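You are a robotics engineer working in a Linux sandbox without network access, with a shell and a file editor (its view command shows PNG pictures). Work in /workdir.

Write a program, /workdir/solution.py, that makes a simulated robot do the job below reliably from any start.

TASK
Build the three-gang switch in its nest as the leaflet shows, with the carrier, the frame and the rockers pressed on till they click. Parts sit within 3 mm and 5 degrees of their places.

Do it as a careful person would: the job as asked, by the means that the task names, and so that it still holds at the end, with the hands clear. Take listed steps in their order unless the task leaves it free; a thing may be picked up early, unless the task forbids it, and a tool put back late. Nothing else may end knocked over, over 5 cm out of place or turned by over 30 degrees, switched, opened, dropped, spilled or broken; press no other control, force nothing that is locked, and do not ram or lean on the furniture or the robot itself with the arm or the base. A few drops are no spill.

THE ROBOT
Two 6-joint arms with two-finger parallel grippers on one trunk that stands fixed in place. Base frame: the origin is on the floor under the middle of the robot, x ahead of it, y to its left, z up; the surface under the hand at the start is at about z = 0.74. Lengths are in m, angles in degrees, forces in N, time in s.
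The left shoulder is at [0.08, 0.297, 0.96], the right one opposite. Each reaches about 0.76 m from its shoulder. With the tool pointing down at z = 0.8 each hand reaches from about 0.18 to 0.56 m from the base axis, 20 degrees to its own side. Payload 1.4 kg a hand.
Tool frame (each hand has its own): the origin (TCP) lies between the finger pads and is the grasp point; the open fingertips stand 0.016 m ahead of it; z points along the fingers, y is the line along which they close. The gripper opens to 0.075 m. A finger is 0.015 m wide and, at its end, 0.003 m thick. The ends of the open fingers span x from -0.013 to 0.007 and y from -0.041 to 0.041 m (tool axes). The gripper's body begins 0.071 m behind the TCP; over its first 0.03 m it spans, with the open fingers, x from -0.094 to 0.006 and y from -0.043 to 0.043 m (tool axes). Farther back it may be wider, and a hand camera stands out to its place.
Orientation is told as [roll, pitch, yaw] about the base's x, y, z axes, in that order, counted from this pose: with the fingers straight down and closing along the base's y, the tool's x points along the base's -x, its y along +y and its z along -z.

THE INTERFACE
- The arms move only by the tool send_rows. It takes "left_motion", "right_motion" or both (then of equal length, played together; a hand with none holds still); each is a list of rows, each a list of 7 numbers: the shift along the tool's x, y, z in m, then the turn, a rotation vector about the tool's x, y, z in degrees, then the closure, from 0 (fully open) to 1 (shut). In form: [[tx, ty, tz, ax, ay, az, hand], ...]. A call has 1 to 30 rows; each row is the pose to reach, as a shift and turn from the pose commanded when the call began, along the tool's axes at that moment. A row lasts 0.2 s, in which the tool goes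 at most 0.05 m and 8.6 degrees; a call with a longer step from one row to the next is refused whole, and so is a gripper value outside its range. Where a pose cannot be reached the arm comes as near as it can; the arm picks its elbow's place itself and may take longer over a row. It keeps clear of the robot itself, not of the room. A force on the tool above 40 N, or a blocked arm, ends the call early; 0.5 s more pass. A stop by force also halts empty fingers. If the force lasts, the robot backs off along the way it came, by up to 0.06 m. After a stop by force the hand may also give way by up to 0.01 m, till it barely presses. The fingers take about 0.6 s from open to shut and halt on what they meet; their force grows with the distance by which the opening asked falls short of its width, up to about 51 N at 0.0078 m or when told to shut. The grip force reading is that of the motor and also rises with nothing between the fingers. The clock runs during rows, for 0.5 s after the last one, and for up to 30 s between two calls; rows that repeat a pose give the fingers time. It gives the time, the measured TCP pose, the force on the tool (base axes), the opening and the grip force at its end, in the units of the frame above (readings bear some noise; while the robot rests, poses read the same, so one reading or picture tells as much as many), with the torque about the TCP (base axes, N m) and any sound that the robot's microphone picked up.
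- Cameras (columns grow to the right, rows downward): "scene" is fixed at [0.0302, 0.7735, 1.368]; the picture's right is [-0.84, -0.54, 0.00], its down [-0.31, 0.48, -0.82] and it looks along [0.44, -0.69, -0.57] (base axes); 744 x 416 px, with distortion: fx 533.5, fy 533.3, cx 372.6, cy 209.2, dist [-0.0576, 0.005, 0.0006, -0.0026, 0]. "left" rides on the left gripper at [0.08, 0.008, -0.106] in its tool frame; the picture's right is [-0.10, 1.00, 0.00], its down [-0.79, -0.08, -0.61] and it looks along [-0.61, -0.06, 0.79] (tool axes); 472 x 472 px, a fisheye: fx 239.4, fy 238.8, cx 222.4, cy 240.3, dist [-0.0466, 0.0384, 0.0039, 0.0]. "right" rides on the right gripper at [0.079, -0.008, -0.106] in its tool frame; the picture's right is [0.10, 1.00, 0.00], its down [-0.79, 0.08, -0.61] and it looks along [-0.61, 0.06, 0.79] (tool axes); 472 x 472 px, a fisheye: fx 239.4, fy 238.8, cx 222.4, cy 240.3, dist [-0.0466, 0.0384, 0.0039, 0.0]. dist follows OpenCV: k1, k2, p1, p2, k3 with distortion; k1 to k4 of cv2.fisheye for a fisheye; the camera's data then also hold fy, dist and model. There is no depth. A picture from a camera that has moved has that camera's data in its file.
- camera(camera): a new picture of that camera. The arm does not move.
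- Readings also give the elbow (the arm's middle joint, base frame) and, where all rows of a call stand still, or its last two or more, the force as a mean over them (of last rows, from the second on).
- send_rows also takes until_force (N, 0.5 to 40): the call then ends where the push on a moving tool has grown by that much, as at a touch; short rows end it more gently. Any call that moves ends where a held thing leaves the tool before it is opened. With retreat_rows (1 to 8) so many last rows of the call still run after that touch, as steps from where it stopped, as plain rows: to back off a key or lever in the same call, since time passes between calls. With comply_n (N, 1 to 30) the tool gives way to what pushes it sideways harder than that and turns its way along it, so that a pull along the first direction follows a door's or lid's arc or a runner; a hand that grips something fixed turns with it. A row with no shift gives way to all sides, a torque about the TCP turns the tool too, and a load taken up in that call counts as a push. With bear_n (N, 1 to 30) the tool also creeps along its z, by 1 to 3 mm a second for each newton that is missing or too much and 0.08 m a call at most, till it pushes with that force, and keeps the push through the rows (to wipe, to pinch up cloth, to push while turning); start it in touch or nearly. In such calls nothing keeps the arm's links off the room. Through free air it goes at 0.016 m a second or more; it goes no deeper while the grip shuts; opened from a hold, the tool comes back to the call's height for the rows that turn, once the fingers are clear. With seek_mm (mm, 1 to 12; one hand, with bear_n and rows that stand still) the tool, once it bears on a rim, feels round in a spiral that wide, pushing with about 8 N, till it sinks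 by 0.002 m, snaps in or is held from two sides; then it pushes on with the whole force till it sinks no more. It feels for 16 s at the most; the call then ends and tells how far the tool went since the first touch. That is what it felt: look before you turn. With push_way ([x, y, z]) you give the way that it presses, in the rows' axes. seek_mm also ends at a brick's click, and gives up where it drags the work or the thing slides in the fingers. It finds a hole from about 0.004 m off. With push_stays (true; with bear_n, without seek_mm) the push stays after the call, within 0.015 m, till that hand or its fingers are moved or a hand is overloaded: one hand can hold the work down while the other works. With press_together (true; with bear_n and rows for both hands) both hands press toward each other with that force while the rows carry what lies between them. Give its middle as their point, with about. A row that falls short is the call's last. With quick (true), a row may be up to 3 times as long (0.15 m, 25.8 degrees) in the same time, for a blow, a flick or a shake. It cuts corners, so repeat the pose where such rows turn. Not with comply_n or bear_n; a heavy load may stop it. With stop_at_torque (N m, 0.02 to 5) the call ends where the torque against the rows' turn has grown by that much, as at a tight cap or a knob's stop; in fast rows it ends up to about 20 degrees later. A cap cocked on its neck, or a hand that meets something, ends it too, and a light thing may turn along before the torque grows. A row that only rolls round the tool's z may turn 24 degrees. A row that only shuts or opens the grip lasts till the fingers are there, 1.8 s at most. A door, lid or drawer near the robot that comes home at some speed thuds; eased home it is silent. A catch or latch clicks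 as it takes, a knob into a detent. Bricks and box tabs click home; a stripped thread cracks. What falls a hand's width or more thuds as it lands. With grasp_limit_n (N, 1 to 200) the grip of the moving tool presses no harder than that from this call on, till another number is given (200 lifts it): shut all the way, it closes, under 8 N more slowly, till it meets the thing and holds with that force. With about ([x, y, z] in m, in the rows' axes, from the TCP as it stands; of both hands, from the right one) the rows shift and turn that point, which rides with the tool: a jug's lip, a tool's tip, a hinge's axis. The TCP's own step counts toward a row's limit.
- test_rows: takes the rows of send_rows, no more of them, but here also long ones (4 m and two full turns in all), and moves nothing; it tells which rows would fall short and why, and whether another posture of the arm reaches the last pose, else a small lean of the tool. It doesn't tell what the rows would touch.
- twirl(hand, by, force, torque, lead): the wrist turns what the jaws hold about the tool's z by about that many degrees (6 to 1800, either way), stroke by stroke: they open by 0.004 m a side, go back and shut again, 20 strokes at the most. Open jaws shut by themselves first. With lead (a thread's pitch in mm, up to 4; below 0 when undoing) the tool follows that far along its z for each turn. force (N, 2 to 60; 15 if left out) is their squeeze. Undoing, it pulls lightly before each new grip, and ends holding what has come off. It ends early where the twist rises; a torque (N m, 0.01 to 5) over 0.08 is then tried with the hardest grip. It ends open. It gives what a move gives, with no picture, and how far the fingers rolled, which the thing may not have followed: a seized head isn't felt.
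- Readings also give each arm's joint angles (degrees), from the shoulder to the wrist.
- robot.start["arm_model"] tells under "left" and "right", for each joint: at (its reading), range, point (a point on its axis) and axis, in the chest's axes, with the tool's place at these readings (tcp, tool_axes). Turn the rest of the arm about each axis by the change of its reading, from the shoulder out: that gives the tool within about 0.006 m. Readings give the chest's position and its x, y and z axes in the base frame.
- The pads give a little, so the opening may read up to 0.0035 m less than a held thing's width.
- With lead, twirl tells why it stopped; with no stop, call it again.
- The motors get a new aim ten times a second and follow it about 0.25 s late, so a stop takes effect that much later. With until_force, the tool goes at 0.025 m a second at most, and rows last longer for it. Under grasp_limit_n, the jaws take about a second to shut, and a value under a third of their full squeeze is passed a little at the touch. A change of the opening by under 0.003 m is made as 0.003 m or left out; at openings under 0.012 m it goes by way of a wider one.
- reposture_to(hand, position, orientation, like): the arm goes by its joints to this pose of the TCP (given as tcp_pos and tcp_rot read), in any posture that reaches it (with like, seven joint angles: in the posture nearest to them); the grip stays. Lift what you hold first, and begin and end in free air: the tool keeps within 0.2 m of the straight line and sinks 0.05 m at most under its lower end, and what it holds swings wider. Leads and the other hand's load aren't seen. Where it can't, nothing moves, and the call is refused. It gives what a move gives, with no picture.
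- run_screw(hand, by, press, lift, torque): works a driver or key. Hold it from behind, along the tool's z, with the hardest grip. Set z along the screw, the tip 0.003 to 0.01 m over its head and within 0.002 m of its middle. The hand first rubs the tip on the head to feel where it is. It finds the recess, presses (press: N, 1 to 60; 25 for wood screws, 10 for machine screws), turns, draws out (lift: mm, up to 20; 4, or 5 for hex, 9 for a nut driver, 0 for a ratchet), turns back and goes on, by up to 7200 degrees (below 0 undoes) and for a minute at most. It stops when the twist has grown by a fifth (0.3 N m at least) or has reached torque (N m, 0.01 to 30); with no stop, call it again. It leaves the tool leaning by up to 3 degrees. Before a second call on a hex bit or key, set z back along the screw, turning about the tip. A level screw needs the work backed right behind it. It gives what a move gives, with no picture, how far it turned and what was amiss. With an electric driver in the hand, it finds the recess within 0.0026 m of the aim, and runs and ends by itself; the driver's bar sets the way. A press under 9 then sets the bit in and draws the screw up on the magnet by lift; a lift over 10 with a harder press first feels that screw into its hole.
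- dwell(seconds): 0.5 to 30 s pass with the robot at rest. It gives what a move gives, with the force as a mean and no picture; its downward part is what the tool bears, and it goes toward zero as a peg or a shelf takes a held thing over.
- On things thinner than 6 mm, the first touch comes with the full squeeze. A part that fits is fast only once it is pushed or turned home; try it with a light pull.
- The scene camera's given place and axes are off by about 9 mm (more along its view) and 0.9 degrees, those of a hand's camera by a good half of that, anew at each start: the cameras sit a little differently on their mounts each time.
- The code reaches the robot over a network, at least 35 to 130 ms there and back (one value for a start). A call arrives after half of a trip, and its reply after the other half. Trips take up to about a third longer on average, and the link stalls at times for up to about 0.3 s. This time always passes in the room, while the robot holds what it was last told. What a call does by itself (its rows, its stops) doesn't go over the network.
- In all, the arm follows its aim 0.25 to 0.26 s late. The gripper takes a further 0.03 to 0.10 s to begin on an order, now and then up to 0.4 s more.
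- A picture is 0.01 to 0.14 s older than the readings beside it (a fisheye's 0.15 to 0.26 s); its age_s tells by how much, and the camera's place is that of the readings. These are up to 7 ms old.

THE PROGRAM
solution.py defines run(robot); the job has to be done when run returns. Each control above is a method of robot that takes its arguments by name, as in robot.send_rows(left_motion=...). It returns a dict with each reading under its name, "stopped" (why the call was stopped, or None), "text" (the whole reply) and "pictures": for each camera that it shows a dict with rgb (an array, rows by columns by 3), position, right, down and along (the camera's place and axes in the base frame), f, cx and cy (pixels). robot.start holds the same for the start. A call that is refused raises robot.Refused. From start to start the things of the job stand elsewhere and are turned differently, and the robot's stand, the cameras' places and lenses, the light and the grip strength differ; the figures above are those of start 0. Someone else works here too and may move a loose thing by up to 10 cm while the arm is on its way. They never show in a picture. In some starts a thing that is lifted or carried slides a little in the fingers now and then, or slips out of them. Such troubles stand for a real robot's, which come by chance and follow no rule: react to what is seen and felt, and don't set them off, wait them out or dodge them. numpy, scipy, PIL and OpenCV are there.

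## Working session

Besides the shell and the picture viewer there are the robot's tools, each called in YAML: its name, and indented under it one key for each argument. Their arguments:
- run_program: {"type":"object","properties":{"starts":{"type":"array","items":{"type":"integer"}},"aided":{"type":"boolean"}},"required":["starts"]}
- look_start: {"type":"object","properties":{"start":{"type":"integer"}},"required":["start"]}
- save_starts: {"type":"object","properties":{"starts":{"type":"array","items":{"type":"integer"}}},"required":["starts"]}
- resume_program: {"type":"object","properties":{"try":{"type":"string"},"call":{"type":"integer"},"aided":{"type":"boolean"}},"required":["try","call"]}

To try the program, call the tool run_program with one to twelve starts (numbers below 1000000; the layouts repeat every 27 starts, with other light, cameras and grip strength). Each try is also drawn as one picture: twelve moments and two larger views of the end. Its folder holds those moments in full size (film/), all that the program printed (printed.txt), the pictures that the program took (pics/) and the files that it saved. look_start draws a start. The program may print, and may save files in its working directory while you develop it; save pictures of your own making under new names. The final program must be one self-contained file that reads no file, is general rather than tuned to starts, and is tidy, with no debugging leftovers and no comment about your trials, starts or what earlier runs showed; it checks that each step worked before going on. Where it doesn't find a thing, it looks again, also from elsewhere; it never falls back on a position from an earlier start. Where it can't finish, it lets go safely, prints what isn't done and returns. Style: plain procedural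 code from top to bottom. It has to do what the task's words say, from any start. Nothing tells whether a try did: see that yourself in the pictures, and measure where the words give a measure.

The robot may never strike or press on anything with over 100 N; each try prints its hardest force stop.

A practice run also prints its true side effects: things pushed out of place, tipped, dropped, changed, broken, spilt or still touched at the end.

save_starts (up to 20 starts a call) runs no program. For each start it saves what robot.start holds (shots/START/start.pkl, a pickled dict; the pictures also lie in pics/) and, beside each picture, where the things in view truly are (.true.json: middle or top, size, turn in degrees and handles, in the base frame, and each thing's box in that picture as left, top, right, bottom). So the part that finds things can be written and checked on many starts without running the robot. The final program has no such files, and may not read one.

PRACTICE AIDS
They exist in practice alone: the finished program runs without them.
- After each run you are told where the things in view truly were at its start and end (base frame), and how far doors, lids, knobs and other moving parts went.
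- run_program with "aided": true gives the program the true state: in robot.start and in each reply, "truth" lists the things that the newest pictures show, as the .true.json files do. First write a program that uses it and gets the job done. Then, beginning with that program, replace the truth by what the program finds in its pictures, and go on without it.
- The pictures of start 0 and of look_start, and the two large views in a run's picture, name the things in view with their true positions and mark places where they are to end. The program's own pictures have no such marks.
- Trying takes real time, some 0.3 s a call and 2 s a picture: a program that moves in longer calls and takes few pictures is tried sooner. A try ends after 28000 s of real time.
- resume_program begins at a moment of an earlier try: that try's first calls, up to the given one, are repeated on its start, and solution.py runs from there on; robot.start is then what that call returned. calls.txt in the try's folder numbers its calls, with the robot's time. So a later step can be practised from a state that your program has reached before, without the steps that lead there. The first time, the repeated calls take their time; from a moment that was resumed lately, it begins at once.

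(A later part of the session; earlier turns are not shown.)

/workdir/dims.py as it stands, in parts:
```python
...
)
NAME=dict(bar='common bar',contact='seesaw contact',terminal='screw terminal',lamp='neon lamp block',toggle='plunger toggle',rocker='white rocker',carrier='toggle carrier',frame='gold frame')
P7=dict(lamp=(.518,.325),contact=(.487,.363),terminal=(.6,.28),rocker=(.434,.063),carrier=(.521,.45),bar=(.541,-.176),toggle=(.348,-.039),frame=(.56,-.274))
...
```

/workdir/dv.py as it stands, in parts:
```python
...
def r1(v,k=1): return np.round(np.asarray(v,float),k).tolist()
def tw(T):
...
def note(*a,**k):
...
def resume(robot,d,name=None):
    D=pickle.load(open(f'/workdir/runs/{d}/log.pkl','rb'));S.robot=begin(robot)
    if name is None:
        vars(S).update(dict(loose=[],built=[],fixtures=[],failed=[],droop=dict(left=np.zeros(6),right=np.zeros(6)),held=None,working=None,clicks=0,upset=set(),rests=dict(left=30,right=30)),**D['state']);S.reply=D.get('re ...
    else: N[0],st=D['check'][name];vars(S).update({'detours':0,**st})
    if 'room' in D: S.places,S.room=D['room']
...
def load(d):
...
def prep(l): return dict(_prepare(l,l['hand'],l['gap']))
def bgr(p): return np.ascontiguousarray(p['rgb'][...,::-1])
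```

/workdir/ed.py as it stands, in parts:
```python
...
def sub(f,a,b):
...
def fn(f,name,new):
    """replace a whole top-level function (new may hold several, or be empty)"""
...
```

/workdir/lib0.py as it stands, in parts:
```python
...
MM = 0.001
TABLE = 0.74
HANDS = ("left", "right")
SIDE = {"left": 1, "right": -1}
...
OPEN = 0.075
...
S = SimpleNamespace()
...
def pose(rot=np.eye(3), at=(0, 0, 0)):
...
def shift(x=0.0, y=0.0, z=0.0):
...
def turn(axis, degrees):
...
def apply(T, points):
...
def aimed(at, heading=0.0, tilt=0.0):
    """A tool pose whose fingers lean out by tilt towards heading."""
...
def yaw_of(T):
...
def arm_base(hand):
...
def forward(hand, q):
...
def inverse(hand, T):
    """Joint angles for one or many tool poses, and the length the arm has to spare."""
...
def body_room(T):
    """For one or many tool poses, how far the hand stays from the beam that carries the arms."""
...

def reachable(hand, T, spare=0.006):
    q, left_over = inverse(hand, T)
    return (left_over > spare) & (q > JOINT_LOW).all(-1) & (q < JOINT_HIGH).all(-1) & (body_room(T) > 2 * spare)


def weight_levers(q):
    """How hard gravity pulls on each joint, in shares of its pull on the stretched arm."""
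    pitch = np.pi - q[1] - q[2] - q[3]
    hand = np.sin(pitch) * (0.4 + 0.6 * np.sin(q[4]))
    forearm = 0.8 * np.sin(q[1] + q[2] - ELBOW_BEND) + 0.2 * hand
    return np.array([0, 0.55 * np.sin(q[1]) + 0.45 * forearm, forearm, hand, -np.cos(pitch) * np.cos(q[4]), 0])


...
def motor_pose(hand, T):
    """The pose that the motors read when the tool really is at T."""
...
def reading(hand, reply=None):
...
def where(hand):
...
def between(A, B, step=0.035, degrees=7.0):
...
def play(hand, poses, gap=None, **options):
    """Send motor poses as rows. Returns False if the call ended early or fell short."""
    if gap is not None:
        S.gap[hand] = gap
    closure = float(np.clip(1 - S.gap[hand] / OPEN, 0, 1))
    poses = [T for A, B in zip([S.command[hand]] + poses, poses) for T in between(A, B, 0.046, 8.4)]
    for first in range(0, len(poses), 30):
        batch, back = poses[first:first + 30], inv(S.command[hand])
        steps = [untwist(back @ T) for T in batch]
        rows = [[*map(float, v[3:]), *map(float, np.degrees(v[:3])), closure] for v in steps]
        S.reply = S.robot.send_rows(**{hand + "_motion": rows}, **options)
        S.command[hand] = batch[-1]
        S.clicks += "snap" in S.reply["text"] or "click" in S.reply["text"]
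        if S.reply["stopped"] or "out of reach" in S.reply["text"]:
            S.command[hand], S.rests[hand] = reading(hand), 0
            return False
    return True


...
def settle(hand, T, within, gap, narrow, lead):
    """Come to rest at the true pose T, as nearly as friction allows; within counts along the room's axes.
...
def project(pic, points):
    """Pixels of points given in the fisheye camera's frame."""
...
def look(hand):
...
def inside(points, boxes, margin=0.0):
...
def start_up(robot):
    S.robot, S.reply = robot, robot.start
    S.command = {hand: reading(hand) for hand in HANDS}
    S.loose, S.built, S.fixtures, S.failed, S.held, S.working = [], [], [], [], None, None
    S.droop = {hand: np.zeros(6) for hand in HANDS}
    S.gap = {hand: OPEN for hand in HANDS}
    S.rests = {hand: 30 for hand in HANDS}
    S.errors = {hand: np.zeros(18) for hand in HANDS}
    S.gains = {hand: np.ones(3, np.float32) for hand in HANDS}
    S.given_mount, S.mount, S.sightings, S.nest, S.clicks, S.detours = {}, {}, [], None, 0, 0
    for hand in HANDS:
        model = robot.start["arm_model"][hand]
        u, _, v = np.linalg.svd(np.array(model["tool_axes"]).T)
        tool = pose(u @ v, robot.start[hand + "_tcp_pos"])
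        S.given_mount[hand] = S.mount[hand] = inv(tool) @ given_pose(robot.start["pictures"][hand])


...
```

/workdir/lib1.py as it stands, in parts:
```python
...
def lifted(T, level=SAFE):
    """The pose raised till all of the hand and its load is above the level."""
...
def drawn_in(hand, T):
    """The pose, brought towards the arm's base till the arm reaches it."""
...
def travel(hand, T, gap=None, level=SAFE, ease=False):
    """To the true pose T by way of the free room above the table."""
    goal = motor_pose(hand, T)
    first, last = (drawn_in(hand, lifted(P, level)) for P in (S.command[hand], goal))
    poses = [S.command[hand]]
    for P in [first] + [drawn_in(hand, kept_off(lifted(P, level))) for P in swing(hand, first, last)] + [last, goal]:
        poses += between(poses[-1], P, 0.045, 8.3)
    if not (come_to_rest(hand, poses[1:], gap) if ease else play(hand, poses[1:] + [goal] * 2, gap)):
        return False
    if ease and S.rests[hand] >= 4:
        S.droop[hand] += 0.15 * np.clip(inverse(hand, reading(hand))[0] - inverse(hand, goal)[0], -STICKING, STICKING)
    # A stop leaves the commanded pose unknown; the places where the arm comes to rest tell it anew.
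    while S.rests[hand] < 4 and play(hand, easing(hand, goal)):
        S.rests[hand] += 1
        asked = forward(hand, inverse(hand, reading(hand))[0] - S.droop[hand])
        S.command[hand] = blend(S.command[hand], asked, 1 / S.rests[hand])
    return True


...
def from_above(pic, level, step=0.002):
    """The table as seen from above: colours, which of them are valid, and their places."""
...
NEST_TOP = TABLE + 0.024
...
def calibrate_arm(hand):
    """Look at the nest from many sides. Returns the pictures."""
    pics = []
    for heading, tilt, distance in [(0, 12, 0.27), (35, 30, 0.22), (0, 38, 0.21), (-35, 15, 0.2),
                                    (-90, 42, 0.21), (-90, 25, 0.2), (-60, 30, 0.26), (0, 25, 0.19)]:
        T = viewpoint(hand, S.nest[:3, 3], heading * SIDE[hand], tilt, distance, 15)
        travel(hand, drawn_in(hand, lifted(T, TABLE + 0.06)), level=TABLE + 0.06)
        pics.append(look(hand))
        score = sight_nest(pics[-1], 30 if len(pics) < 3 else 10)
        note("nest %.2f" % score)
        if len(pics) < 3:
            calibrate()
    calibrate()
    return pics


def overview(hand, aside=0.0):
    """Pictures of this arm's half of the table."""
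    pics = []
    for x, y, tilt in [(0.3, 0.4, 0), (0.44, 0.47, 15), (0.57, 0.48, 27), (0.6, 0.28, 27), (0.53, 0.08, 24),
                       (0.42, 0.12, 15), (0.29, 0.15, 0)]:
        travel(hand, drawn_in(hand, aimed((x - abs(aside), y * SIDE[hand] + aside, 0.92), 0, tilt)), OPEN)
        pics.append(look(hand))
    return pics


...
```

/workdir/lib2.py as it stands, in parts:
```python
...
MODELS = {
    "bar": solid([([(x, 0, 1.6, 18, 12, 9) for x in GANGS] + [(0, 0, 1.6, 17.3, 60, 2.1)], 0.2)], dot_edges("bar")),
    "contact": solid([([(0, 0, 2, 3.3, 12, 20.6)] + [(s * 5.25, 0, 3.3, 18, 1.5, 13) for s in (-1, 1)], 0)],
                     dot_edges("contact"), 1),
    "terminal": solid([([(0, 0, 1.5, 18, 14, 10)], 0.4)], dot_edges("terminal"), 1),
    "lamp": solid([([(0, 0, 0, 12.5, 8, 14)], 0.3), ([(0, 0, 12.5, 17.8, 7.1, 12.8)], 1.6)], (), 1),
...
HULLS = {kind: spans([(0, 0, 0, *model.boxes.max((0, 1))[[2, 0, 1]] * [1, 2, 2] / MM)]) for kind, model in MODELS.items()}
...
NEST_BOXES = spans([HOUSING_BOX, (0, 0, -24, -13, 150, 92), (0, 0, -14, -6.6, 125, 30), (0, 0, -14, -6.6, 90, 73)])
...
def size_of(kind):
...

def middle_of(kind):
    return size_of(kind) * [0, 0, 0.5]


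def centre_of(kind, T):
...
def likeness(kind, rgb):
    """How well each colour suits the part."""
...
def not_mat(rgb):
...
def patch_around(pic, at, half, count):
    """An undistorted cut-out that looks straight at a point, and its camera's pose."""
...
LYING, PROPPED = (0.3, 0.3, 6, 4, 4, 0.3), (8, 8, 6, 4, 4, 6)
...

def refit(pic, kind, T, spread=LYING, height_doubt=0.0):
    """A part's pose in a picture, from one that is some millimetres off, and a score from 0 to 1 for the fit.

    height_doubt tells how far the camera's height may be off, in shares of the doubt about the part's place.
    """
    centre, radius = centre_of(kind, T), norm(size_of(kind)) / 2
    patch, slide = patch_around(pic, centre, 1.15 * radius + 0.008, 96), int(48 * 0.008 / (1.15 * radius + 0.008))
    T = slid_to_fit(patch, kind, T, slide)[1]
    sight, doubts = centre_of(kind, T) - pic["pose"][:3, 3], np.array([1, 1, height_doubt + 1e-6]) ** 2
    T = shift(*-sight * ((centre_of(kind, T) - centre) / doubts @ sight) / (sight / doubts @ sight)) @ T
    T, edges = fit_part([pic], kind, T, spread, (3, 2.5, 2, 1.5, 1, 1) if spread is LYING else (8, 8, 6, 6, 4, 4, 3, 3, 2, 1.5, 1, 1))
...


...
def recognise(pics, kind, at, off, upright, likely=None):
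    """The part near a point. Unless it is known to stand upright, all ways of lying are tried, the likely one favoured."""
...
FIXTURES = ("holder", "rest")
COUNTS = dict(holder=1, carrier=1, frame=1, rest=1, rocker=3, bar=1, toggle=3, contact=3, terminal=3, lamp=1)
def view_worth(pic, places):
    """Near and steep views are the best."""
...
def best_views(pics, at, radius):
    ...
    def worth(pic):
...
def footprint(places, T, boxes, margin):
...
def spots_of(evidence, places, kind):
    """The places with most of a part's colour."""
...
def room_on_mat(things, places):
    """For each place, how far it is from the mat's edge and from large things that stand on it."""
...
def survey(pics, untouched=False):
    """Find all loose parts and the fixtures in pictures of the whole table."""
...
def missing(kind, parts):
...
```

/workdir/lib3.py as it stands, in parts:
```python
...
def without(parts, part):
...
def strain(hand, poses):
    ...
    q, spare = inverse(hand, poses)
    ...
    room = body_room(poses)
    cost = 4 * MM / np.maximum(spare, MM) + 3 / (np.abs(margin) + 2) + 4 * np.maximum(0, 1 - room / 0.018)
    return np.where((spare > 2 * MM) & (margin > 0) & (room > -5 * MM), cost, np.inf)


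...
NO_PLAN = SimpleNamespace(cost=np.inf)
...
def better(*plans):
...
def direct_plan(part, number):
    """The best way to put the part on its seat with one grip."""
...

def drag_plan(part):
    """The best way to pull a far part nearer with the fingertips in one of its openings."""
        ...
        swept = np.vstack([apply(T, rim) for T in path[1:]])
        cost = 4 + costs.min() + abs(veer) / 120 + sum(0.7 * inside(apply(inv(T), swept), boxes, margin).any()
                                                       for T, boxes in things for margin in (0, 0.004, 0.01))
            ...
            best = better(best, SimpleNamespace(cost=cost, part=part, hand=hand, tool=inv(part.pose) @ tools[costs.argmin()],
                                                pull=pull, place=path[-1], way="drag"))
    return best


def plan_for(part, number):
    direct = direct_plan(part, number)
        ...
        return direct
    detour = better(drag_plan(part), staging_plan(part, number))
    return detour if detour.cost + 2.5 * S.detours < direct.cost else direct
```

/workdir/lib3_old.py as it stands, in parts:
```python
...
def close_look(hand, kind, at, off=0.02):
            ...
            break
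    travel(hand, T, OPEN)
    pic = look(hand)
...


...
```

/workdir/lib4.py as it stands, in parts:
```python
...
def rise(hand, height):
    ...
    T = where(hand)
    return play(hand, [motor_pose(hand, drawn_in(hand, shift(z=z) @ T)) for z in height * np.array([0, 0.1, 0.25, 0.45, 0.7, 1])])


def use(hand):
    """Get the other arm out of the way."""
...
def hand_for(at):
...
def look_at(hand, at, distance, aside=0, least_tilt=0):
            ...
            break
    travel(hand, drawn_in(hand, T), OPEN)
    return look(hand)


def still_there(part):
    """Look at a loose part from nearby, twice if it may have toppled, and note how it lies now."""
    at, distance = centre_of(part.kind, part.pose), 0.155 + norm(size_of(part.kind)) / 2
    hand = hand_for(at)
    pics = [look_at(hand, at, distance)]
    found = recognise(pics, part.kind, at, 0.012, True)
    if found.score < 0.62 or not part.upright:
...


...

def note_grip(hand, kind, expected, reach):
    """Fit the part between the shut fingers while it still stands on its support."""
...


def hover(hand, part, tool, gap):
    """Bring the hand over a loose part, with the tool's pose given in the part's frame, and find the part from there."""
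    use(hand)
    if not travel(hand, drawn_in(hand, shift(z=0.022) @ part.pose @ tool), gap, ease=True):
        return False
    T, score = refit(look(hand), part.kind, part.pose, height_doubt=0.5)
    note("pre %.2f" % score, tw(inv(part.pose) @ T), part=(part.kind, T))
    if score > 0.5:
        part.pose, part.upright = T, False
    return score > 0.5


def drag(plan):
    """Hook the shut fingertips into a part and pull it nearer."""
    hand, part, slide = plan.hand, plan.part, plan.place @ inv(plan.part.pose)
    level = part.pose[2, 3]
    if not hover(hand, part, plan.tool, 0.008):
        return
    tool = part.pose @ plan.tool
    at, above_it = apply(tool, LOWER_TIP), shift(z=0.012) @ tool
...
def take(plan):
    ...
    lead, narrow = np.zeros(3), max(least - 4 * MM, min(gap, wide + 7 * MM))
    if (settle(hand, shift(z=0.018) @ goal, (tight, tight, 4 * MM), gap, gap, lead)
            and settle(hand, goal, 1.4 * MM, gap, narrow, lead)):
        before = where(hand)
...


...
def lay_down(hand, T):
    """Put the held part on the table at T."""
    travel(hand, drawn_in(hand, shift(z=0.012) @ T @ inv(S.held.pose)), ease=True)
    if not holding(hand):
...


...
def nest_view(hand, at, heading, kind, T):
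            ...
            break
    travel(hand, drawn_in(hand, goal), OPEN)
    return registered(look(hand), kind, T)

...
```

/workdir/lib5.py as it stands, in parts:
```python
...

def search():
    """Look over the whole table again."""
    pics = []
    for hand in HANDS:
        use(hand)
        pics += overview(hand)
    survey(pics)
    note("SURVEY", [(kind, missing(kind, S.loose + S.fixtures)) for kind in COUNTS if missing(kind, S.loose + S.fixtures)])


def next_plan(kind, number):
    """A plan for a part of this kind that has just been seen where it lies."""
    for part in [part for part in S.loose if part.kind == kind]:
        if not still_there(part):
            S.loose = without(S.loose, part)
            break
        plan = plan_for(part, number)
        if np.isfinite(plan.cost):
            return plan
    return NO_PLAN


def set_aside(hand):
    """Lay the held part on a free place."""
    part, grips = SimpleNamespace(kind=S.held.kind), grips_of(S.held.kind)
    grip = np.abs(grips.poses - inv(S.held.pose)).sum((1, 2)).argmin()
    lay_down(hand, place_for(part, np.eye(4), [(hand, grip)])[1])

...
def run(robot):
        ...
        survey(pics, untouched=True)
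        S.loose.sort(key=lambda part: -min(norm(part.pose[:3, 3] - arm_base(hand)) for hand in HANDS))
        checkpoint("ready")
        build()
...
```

```bash
cd /workdir
cat > t35.py <<'E'
from dv import *
from lib4 import *
from dims import NAME
import glob
NEST={}
out={}
for d in sorted(glob.glob('runs/'+sys.argv[1]+'*')):
    L=load(d[5:]);car=[t for l in L for t in (l['truth'] or []) if t['name']=='toggle carrier' and abs(t['centre'][2]-.769)<.001]
    if not car: continue
    nt=shift(*car[-1]['centre'][:2],NEST_TOP)@turn('z',-90)
    print(d[5:],'nest err',r1((S.nest-nt)[:2,3]/MM),'%.1f'%(yaw_of(S.nest)+90),end=' ');row=[]
    for i,l in enumerate(L):
        if l['tag'] in('put_on','work_in') and L[i-1]['tag']=='note_grip' and 'nest' in l and l['truth']:
            kind,T=L[i-1]['part'];held=inv(L[i-1]['pose'])@T
            c=centre_of(kind,inv(l['nest'])@l['pose']@held)
            tr=min((apply(inv(nt),t['centre']) for t in l['truth'] if t['name']==NAME[kind]),key=lambda p:norm(p-c),default=None)
            if tr is not None:
                e=(c-tr)/MM;row.append('%s%s'%(kind[:3],r1(e)));out.setdefault(kind,[]).append(e)
    print(' '.join(row).replace(', ',' '))
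for k,v in out.items(): print(k,len(v),'mean',r1(np.mean(v,0)),'sd',r1(np.std(v,0)),'max',r1(np.abs(v).max(0)))
E
python t35.py "03[67]"; grep -h " pre " runs/03[67]*/notes.txt | sed 's/.*\[//;s/|.*//' | python -c "
import sys,numpy as np
v=np.array([[float(x) for x in l.split()] for l in sys.stdin]);h=np.hypot(v[:,0],v[:,1]);print(len(v),np.percentile(h,[50,80,90,100]).round(1),np.percentile(abs(v[:,2]),[50,80,90,100]).round(1))"
```

```text
036_start83 nest err [-6.8, -2.7] -0.6 bar[-0.0 -0.3 1.6] con[-0.0 0.4 -0.3] con[1.2 0.3 1.7] con[-0.2 -1.0 0.5] ter[1.4 -0.1 0.8] ter[0.8 -1.7 1.4] ter[-0.9 -3.0 2.1] lam[-0.6 -0.4 0.3] car[0.2 -0.5 -1.3] tog[2.3 0.9 -1.2] tog[1.4 0.6 0.1] tog[3.2 0.0 -0.9] fra[-0.3 0.3 -0.4] roc[0.6 0.7 -1.4] roc[-0.2 0.5 -1.0] roc[-0.3 1.1 -0.7]
036_start85 nest err [3.7, 1.0] 0.1 bar[-0.8 0.3 -0.3] con[-0.2 -0.6 0.7] con[0.1 -1.0 1.3] con[0.3 1.0 0.1] ter[-0.6 -2.1 1.4] ter[0.1 -2.7 1.6] ter[-0.5 -2.4 2.0] lam[-1.1 -0.2 -0.9] lam[2.4 0.7 -1.9] car[1.1 -1.0 -2.3] tog[-0.6 0.7 -0.6] tog[-1.1 -0.2 0.1] tog[4.3 1.4 -2.0] fra[0.6 0.6 -0.8]
036_start86 nest err [2.4, 4.9] 0.4 bar[-0.8 -0.7 0.7] con[0.3 -0.6 1.2] con[0.2 -0.9 1.3] con[-0.1 -2.6 1.3] ter[0.5 0.9 -0.9] ter[0.1 -1.6 1.2] ter[0.3 0.5 0.7] lam[-0.1 0.9 0.9] car[1.0 -0.0 -0.8] tog[0.2 0.4 -1.1]
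037_start10 nest err [-1.3, 9.4] 1.7 car[1.7 -0.0 -1.8] tog[0.7 0.2 0.0] tog[-1.0 0.4 0.5] tog[0.2 -0.3 0.5] fra[-0.8 -0.2 0.2] roc[0.6 1.5 0.3]
037_start25 nest err [-2.9, -5.5] -0.6 car[1.1 -1.1 -0.6] tog[0.1 -1.6 0.7] tog[-0.8 0.1 -0.3] tog[2.9 0.8 -1.4] fra[0.2 0.3 -0.5] roc[-0.7 -1.5 0.6]
037_start3 nest err [2.7, -11.0] -2.2 car[0.5 0.3 -0.1] tog[1.3 0.7 -0.8] tog[0.7 1.1 -1.5] tog[-0.8 1.2 0.5] fra[0.8 1.2 -1.0] roc[-0.9 0.0 -0.2]
037_start7 nest err [3.1, -12.3] -2.1 car[-0.3 -0.9 -0.2] tog[-0.1 0.5 -0.1] tog[-1.1 0.9 0.1] tog[-1.7 0.3 -1.8] fra[-0.1 -1.1 -2.9] fra[0.6 -0.8 1.1] roc[-0.6 -1.2 1.0]
bar 3 mean [-0.5, -0.3, 0.7] sd [0.4, 0.4, 0.8] max [0.8, 0.7, 1.6]
contact 9 mean [0.2, -0.6, 0.9] sd [0.4, 1.0, 0.6] max [1.2, 2.6, 1.7]
terminal 9 mean [0.1, -1.3, 1.1] sd [0.7, 1.3, 0.8] max [1.4, 3.0, 2.1]
lamp 4 mean [0.1, 0.2, -0.4] sd [1.3, 0.6, 1.1] max [2.4, 0.9, 1.9]
carrier 7 mean [0.8, -0.5, -1.0] sd [0.6, 0.5, 0.8] max [1.7, 1.1, 2.3]
toggle 19 mean [0.5, 0.4, -0.5] sd [1.6, 0.7, 0.8] max [4.3, 1.6, 2.0]
frame 7 mean [0.2, 0.0, -0.6] sd [0.5, 0.8, 1.2] max [0.8, 1.2, 2.9]
rocker 7 mean [-0.2, 0.2, -0.2] sd [0.5, 1.0, 0.8] max [0.9, 1.5, 1.4]
112 [ 1.9  3.6  4.6 14.5] [ 0.7  1.5  2.3 13.3]
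```

```bash
cd /workdir; cat > t36.py <<'E'
from sh import *
QUIET[0]=True
L=load(sys.argv[1]);S.built=[];S.loose=[];n=[i for i,l in enumerate(L) if l['tag']=='look_at'][0]
pics=[prep(l) for l in L[:n] if l['tag']!='calibrate_camera']
survey(pics,True)
total,weight=0,1e-9
for pic in pics:
    rgb,valid,places=from_above(pic,TABLE+.012);worth=valid*view_worth(pic,places);total,weight=total+rgb*worth[...,None],weight+worth
im=np.uint8(np.clip(total/weight[...,None],0,255))[...,::-1].copy()
cv2.drawContours(im,cv2.findContours(np.uint8(S.room>.007),cv2.RETR_LIST,cv2.CHAIN_APPROX_NONE)[0],-1,(0,0,255),1)
for p in S.loose+S.fixtures: cv2.drawContours(im,cv2.findContours(np.uint8(footprint(places,p.pose,HULLS[p.kind],0)),cv2.RETR_LIST,cv2.CHAIN_APPROX_NONE)[0],-1,(255,0,255),1)
im=cv2.resize(cv2.rotate(im,cv2.ROTATE_90_COUNTERCLOCKWISE)[:,::-1],None,fx=2,fy=2)
at=np.array(eval(sys.argv[2]));vs=[]
for p in best_views(pics,at,.016)[:4]:
    c=project(p,apply(inv(p['pose']),at)).astype(int);vs.append(cv2.resize(bgr(p)[c[1]-40:c[1]+40,c[0]-40:c[0]+40],(330,330),interpolation=cv2.INTER_CUBIC))
cv2.imwrite('v/a.png',np.vstack([im,np.hstack(vs)]))
print([(k,missing(k,S.loose+S.fixtures)) for k in COUNTS if missing(k,S.loose+S.fixtures)])
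E
python t36.py 037_start7 "(.733,-.045,.752)"
```

```text
[('toggle', 1)]
```

View /workdir/v/a.png

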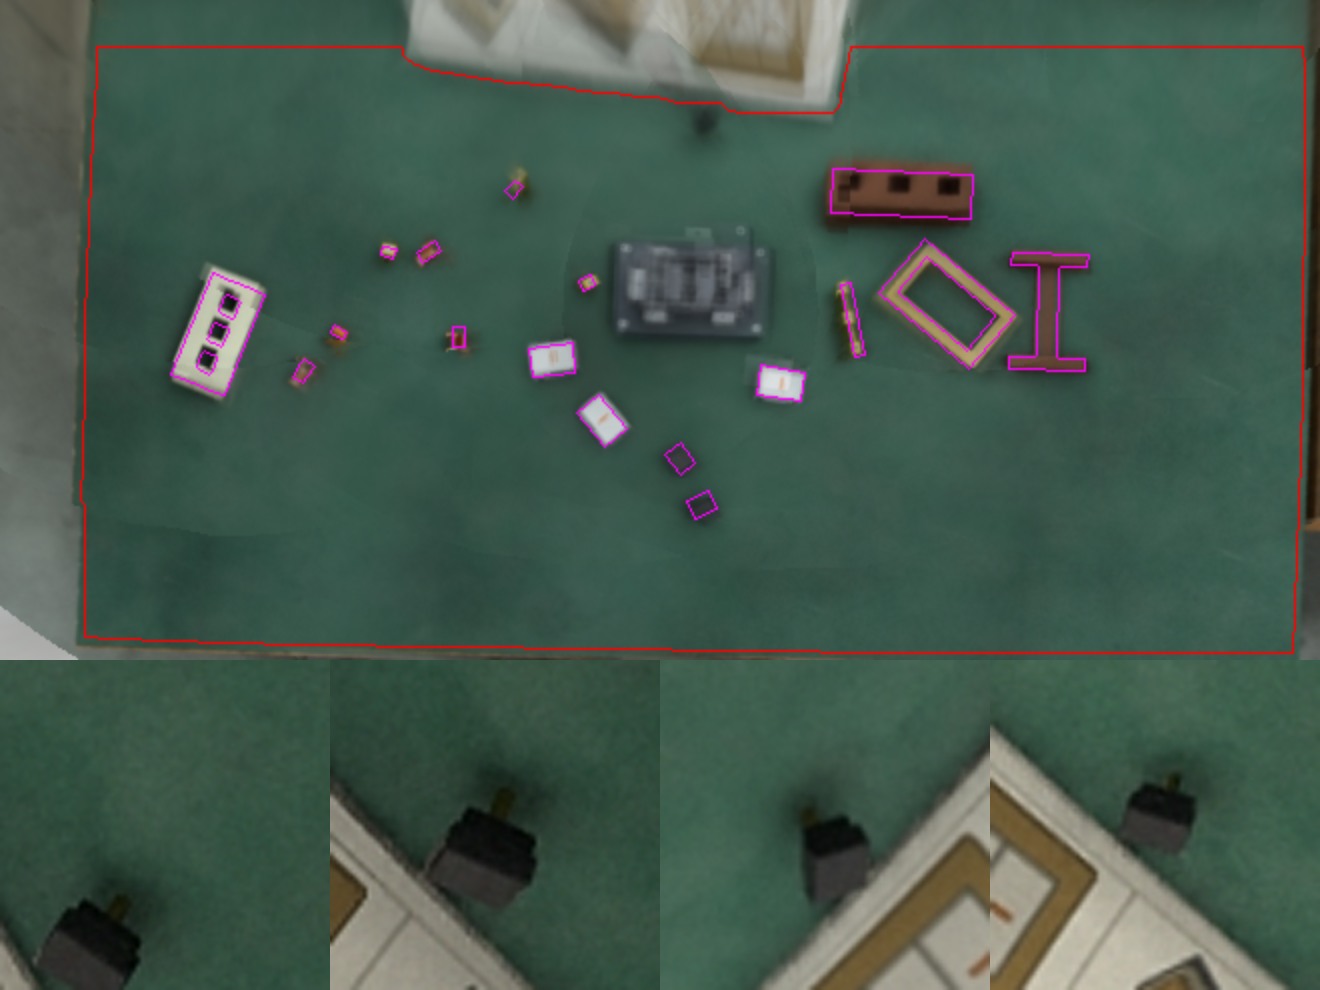

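```bash
cd /workdir; python - <<'E'
from ed import *
import re
fn('lib1.py','drawn_in','')
sub('lib0.py','''def weight_levers(q):''','''def drawn_in(hand, T, spare=0.005):
    """The pose, brought nearer till the arm has some length to spare: fully stretched, it feels false forces."""
    way = (arm_base(hand) - T[:3, 3]) * [1, 1, 0]
    for _ in range(4):
        T = shift(*way / norm(way) * max(0, spare - inverse(hand, T)[1])) @ T
    return T


def weight_levers(q):''')
sub('lib0.py','''    poses = [T for A, B in zip([S.command[hand]] + poses, poses) for T in between(A, B, 0.046, 8.4)]
''','''    poses = [drawn_in(hand, T, 3.4 * MM) for T in poses]
    poses = [T for A, B in zip([S.command[hand]] + poses, poses) for T in between(A, B, 0.046, 8.4)]
''')
sub('lib0.py','''S.command[hand], S.rests[hand] = reading(hand), 0''','''S.command[hand], S.rests[hand] = forward(hand, inverse(hand, reading(hand))[0] - S.droop[hand] / 2), 0''')
sub('lib1.py','''    goal = motor_pose(hand, T)
''','''    goal = drawn_in(hand, motor_pose(hand, drawn_in(hand, T)), 4 * MM)
''')
sub('lib1.py','drawn_in(hand, lifted(T, TABLE + 0.06))','lifted(T, TABLE + 0.06)')
sub('lib1.py','drawn_in(hand, aimed((x - abs(aside), y * SIDE[hand] + aside, 0.92), 0, tilt))','aimed((x - abs(aside), y * SIDE[hand] + aside, 0.92), 0, tilt)')
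sub('lib4.py','travel(hand, drawn_in(hand, T), OPEN)','travel(hand, T, OPEN)')
sub('lib4.py','travel(hand, drawn_in(hand, goal), OPEN)','travel(hand, goal, OPEN)')
sub('lib4.py','drawn_in(hand, shift(z=0.012) @ T @ inv(S.held.pose))','shift(z=0.012) @ T @ inv(S.held.pose)')
sub('lib3.py','cost = 4 * MM / np.maximum(spare, MM) +','cost = 4 * MM / np.maximum(spare - 3 * MM, MM) +')
sub('lib3.py','(spare > 2 * MM) &','(spare > 5 * MM) &')
sub('lib0.py','def reachable(hand, T, spare=0.006):','def reachable(hand, T, spare=0.006):')
# hover
fn('lib4.py','hover','''
def hover(hand, part, tool, gap):
    """Bring the hand over a loose part, with the tool's pose given in the part's frame, and find the part from there."""
    use(hand)
    for _ in range(2):
        if not travel(hand, shift(z=0.026) @ part.pose @ tool, gap, ease=True):
            return False
        pic, before = look(hand), part.pose
        T, score = refit(pic, part.kind, before, height_doubt=0.5)
        if score < 0.65:
            T, score = max((T, score), refit(pic, part.kind, before, off=0.022), key=lambda found: found[1])
        note("pre %.2f" % score, tw(inv(part.pose) @ T), part=(part.kind, T))
        if score < 0.5:
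            return False
        part.pose, part.upright = T, False
        if norm((T - before)[:3, 3]) < 0.012:
            break
    return True
''')
sub('lib2.py','def refit(pic, kind, T, spread=LYING, height_doubt=0.0):','def refit(pic, kind, T, spread=LYING, height_doubt=0.0, off=0.008):')
sub('lib2.py','patch, slide = patch_around(pic, centre, 1.15 * radius + 0.008, 96), int(48 * 0.008 / (1.15 * radius + 0.008))','patch, slide = patch_around(pic, centre, 1.15 * radius + off, 96), int(48 * off / (1.15 * radius + off))')
sub('lib2.py','''from one that is some millimetres off, and''','''from one that may be off by so much, and''')
sub('lib4.py','''    if (settle(hand, shift(z=0.018) @ goal, (tight, tight, 4 * MM), gap, gap, lead)
''','''    if (reachable(hand, goal, 3.5 * MM) and settle(hand, shift(z=0.018) @ goal, (tight, tight, 4 * MM), gap, gap, lead)
''')
sub('lib0.py','& (body_room(T) > 2 * spare)','& (body_room(T) > 4 * spare - 0.016)')
sub('lib4.py','def still_there(part):','def still_there(hand, part):')
sub('lib4.py','''    hand = hand_for(at)
''','')
sub('lib4.py','found = recognise(pics, part.kind, at, 0.012, True)','found = recognise(pics, part.kind, at, 0.02, True)')
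fn('lib5.py','next_plan','''
def next_plan(kind, number):
    """A plan for a part of this kind that the hand which is to take it has just seen."""
    for part in [part for part in S.loose if part.kind == kind]:
        hand = hand_for(part.pose[:3, 3])
        for _ in HANDS:
            if not still_there(hand, part):
                S.loose = without(S.loose, part)
                return NO_PLAN
            plan = plan_for(part, number)
            if np.isinf(plan.cost) or plan.hand == hand:
                break
            hand = plan.hand
        if np.isfinite(plan.cost):
            return plan
    return NO_PLAN
''')
fn('lib5.py','search','''
def search():
    """Look over the whole table again, each time from other places."""
    pics, S.searches = [], S.searches + 1
    for hand in HANDS:
        use(hand)
        pics += overview(hand, (0, 0.045, -0.045)[S.searches % 3] * SIDE[hand])
    survey(pics)
    note("SURVEY", [(kind, missing(kind, S.loose + S.fixtures)) for kind in COUNTS if missing(kind, S.loose + S.fixtures)])
''')
sub('lib5.py','''        S.loose.sort(key=lambda part: -min(norm(part.pose[:3, 3] - arm_base(hand)) for hand in HANDS))
''','')
sub('lib0.py','S.clicks, S.detours = {}, {}, [], None, 0, 0','S.clicks = {}, {}, [], None, 0\n    S.detours, S.searches = 0, 0')
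sub('dv.py',"{'detours':0,**st}","{'detours':0,'searches':0,**st}")
fn('lib2.py','survey','''
def mosaic(pics):
    """The table from above, put together from the best views: colours, their worth and their places."""
    total, weight = 0, 1e-9
    for pic in pics:
        rgb, valid, places = from_above(pic, TABLE + 0.012)
        worth = valid * view_worth(pic, places)
        total, weight = total + rgb * worth[..., None], weight + worth
    return np.float32(total / weight[..., None]), weight, places


def survey(pics, untouched=False):
    """Find all loose parts and the fixtures in pictures of the whole table."""
    views, weights, (places, _) = zip(*(mosaic([pic for pic in pics if pic["hand"] == hand]) for hand in HANDS))
    things = [np.float32(not_mat(rgb) * (weight > 0.3 * np.maximum(*weights))) for rgb, weight in zip(views, weights)]
    S.places, S.room = places, room_on_mat(np.where(weights[0] > weights[1], *things), places)
    free, found = (S.room > 0.005) & ~footprint(places, S.nest, NEST_BOXES, 0.003), []
    for kinds in (("holder", "carrier", "frame"), ("rest", "rocker", "bar"), ("toggle", "contact", "terminal", "lamp")):
        offers = []
        for kind in (kind for kind in kinds if missing(kind, found)):
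            radius = norm(size_of(kind)[:2]) / 2
            evidence = free * np.maximum(*(thing * likeness(kind, rgb) for thing, rgb in zip(things, views)))
            for at in spots_of(evidence, places, kind):
                upright = kind in FIXTURES or untouched or any(
                    old.kind == kind and old.upright and norm((old.pose[:3, 3] - at)[:2]) < 0.015 + radius / 2 for old in S.loose)
                part = recognise(best_views(pics, at, radius)[:1], kind, at, 0.016 + radius / 8, upright)
                mask = footprint(places, part.pose, HULLS[kind], 0)
                offers.append((part.score + 0.4 * evidence[mask].sum() / (mask.sum() + 1), part))
                note("offer", kind, r1(at[:2], 3), "%.2f %.2f" % (part.score, offers[-1][0]))
        for merit, part in sorted(offers, key=lambda offer: -offer[0]):
            taken = any(inside(apply(inv(other.pose), centre_of(part.kind, part.pose)), outer_box(other.kind), 0.014)
                        for other in found if other.kind not in ("frame", "rest") and part.kind != "rest")
            if missing(part.kind, found) and merit > 0.55 and not taken:
                free[footprint(places, part.pose, HULLS[part.kind], 0.003)] = False
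                found.append(part)
    found.sort(key=lambda part: -min(norm(part.pose[:3, 3] - arm_base(hand)) for hand in HANDS))
    S.loose = [part for part in found if part.kind not in FIXTURES]
    S.fixtures = [part for part in found if part.kind in FIXTURES]
''')
sub('lib2.py','''def middle_of(kind):''','''def outer_box(kind):
    return np.array([[MODELS[kind].boxes.min((0, 1)), MODELS[kind].boxes.max((0, 1))]])


def middle_of(kind):''')
# drag only where it helps
sub('lib3.py','def drag_plan(part):','def drag_plan(part, number):')
sub('lib3.py','cost = 4 + costs.min()','cost = costs.min()')
sub('lib3.py','''pull=pull, place=path[-1], way="drag"))
    return best''','''pull=pull, place=path[-1], way="drag"))
    if np.isfinite(best.cost):
        now, part.pose = part.pose, best.place
        best.cost, part.pose = best.cost + min(direct_plan(part, number).cost, 8), now
    return best''')
sub('lib3.py','better(drag_plan(part), ','better(drag_plan(part, number), ')
E
cat > t37.py <<'E'
from sh import *
from lay import things
from dims import NAME
import glob,time
QUIET[0]=True
for d in eval(sys.argv[1]):
    L=load(d);S.built=[];S.loose=[];n=([i for i,l in enumerate(L) if l['tag']=='look_at']+[len(L)])[0]
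    n=min(n,36);pics=[prep(l) for l in L[:n] if l['tag']!='calibrate_camera'];t=time.time()
    survey(pics,True);th=things(int(d.split('start')[1])%27)
    bad=[(p.kind,r1(p.pose[:2,3],3),round(p.score,2)) for p in S.loose if min(norm(centre_of(p.kind,p.pose)[:2]-x['centre'][:2]) for x in th if x['name']==NAME[p.kind])>.025]
    print(d,[(k,missing(k,S.loose+S.fixtures)) for k in COUNTS if missing(k,S.loose+S.fixtures)],bad,'min %.2f'%min(p.score for p in S.loose),'%.0fs'%(time.time()-t),r1(np.degrees(S.droop['left']),1),flush=True)
E
(python t37.py "['037_start3','037_start7','037_start10','037_start25','036_start83','036_start84','036_start85','036_start86']" > o1.txt & python t37.py "['026_start%d'%s for s in (56,57,58,61,64,65,68,72,74,77)]" > o2.txt; wait; cat o1.txt o2.txt)
```

```text
037_start3 [] [] min 0.61 7s [0.0, -0.1, 0.4, -0.1, 0.0, -0.0]
037_start7 [('toggle', 1)] [] min 0.69 7s [-0.0, 0.1, -0.0, 0.1, 0.0, -0.0]
037_start10 [] [] min 0.73 8s [-0.0, -0.0, 0.0, 0.1, 0.1, -0.0]
037_start25 [] [] min 0.69 6s [-0.0, 0.1, 0.1, 0.0, 0.0, -0.0]
036_start83 [] [] min 0.64 7s [0.0, 0.4, -0.3, 0.2, 0.0, -0.1]
036_start84 [] [('rocker', [0.49, -0.385], np.float64(0.61))] min 0.61 8s [0.0, 0.2, -0.0, 0.1, 0.0, -0.1]
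036_start85 [] [] min 0.63 8s [-0.0, -0.1, 0.5, -0.1, 0.0, 0.1]
036_start86 [] [] min 0.56 8s [-0.0, 0.2, -0.1, 0.1, 0.0, 0.0]
026_start56 [] [] min 0.64 6s [0.0, 0.0, 0.0, 0.0, 0.0, 0.0]
026_start57 [] [('carrier', [0.691, 0.512], np.float64(0.91)), ('rocker', [0.689, -0.148], np.float64(0.73))] min 0.56 7s [0.0, 0.0, 0.0, 0.0, 0.0, 0.0]
026_start58 [] [] min 0.67 6s [0.0, 0.0, 0.0, 0.0, 0.0, 0.0]
026_start61 [] [] min 0.69 6s [0.0, 0.0, 0.0, 0.0, 0.0, 0.0]
026_start64 [] [] min 0.69 6s [0.0, 0.0, 0.0, 0.0, 0.0, 0.0]
026_start65 [] [] min 0.68 8s [0.0, 0.0, 0.0, 0.0, 0.0, 0.0]
026_start68 [] [] min 0.70 7s [0.0, 0.0, 0.0, 0.0, 0.0, 0.0]
026_start72 [] [] min 0.58 7s [0.0, 0.0, 0.0, 0.0, 0.0, 0.0]
026_start74 [] [] min 0.65 6s [0.0, 0.0, 0.0, 0.0, 0.0, 0.0]
026_start77 [] [] min 0.61 7s [0.0, 0.0, 0.0, 0.0, 0.0, 0.0]
```

```bash
cd /workdir && ls && wc -l lib*.py
```

```text
__pycache__
an1.py
an2.py
an3.py
cam.py
dev.py
dimfit.pkl
dims.py
dims2.py
dims3.py
dimviews.pkl
dv.py
e1.py
e2.py
e3.py
ed.py
edge.py
ev.sh
ex2.py
ex3.py
exp.py
fing.py
full_dev.py
head.py
kin.py
kinba.py
lay.py
lg.sh
lib0.py
lib1.py
lib2.py
lib3.py
lib3_old.py
lib4.py
lib4_old.py
lib5.py
mont.py
nest27.pkl
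nestba.py
o1.txt
o2.txt
part_dev.py
pics
runs
sh.py
shots
show.py
solution.py
start0
sv56.pkl
sv57.pkl
sv58.pkl
sv61.pkl
sv64.pkl
sv65.pkl
sv68.pkl
sv72.pkl
sv74.pkl
sv77.pkl
t1.py
t10.py
t11.py
t12.py
t13.py
t14.py
t15.py
t16.py
t17.py
t18.py
t19.py
t2.py
t20.py
t21.py
t22.py
t23.py
t24.py
t25.py
t26.py
t27.py
t28.py
t29.py
t3.py
t30.py
t31.py
t32.py
t33.py
t34.py
t35.py
t36.py
t37.py
t4.py
t5.py
t6.py
t7.py
t8.py
t9.py
v
   559 lib0.py
   209 lib1.py
   381 lib2.py
   319 lib3.py
    52 lib3_old.py
   427 lib4.py
   216 lib4_old.py
   108 lib5.py
  2271 total
```

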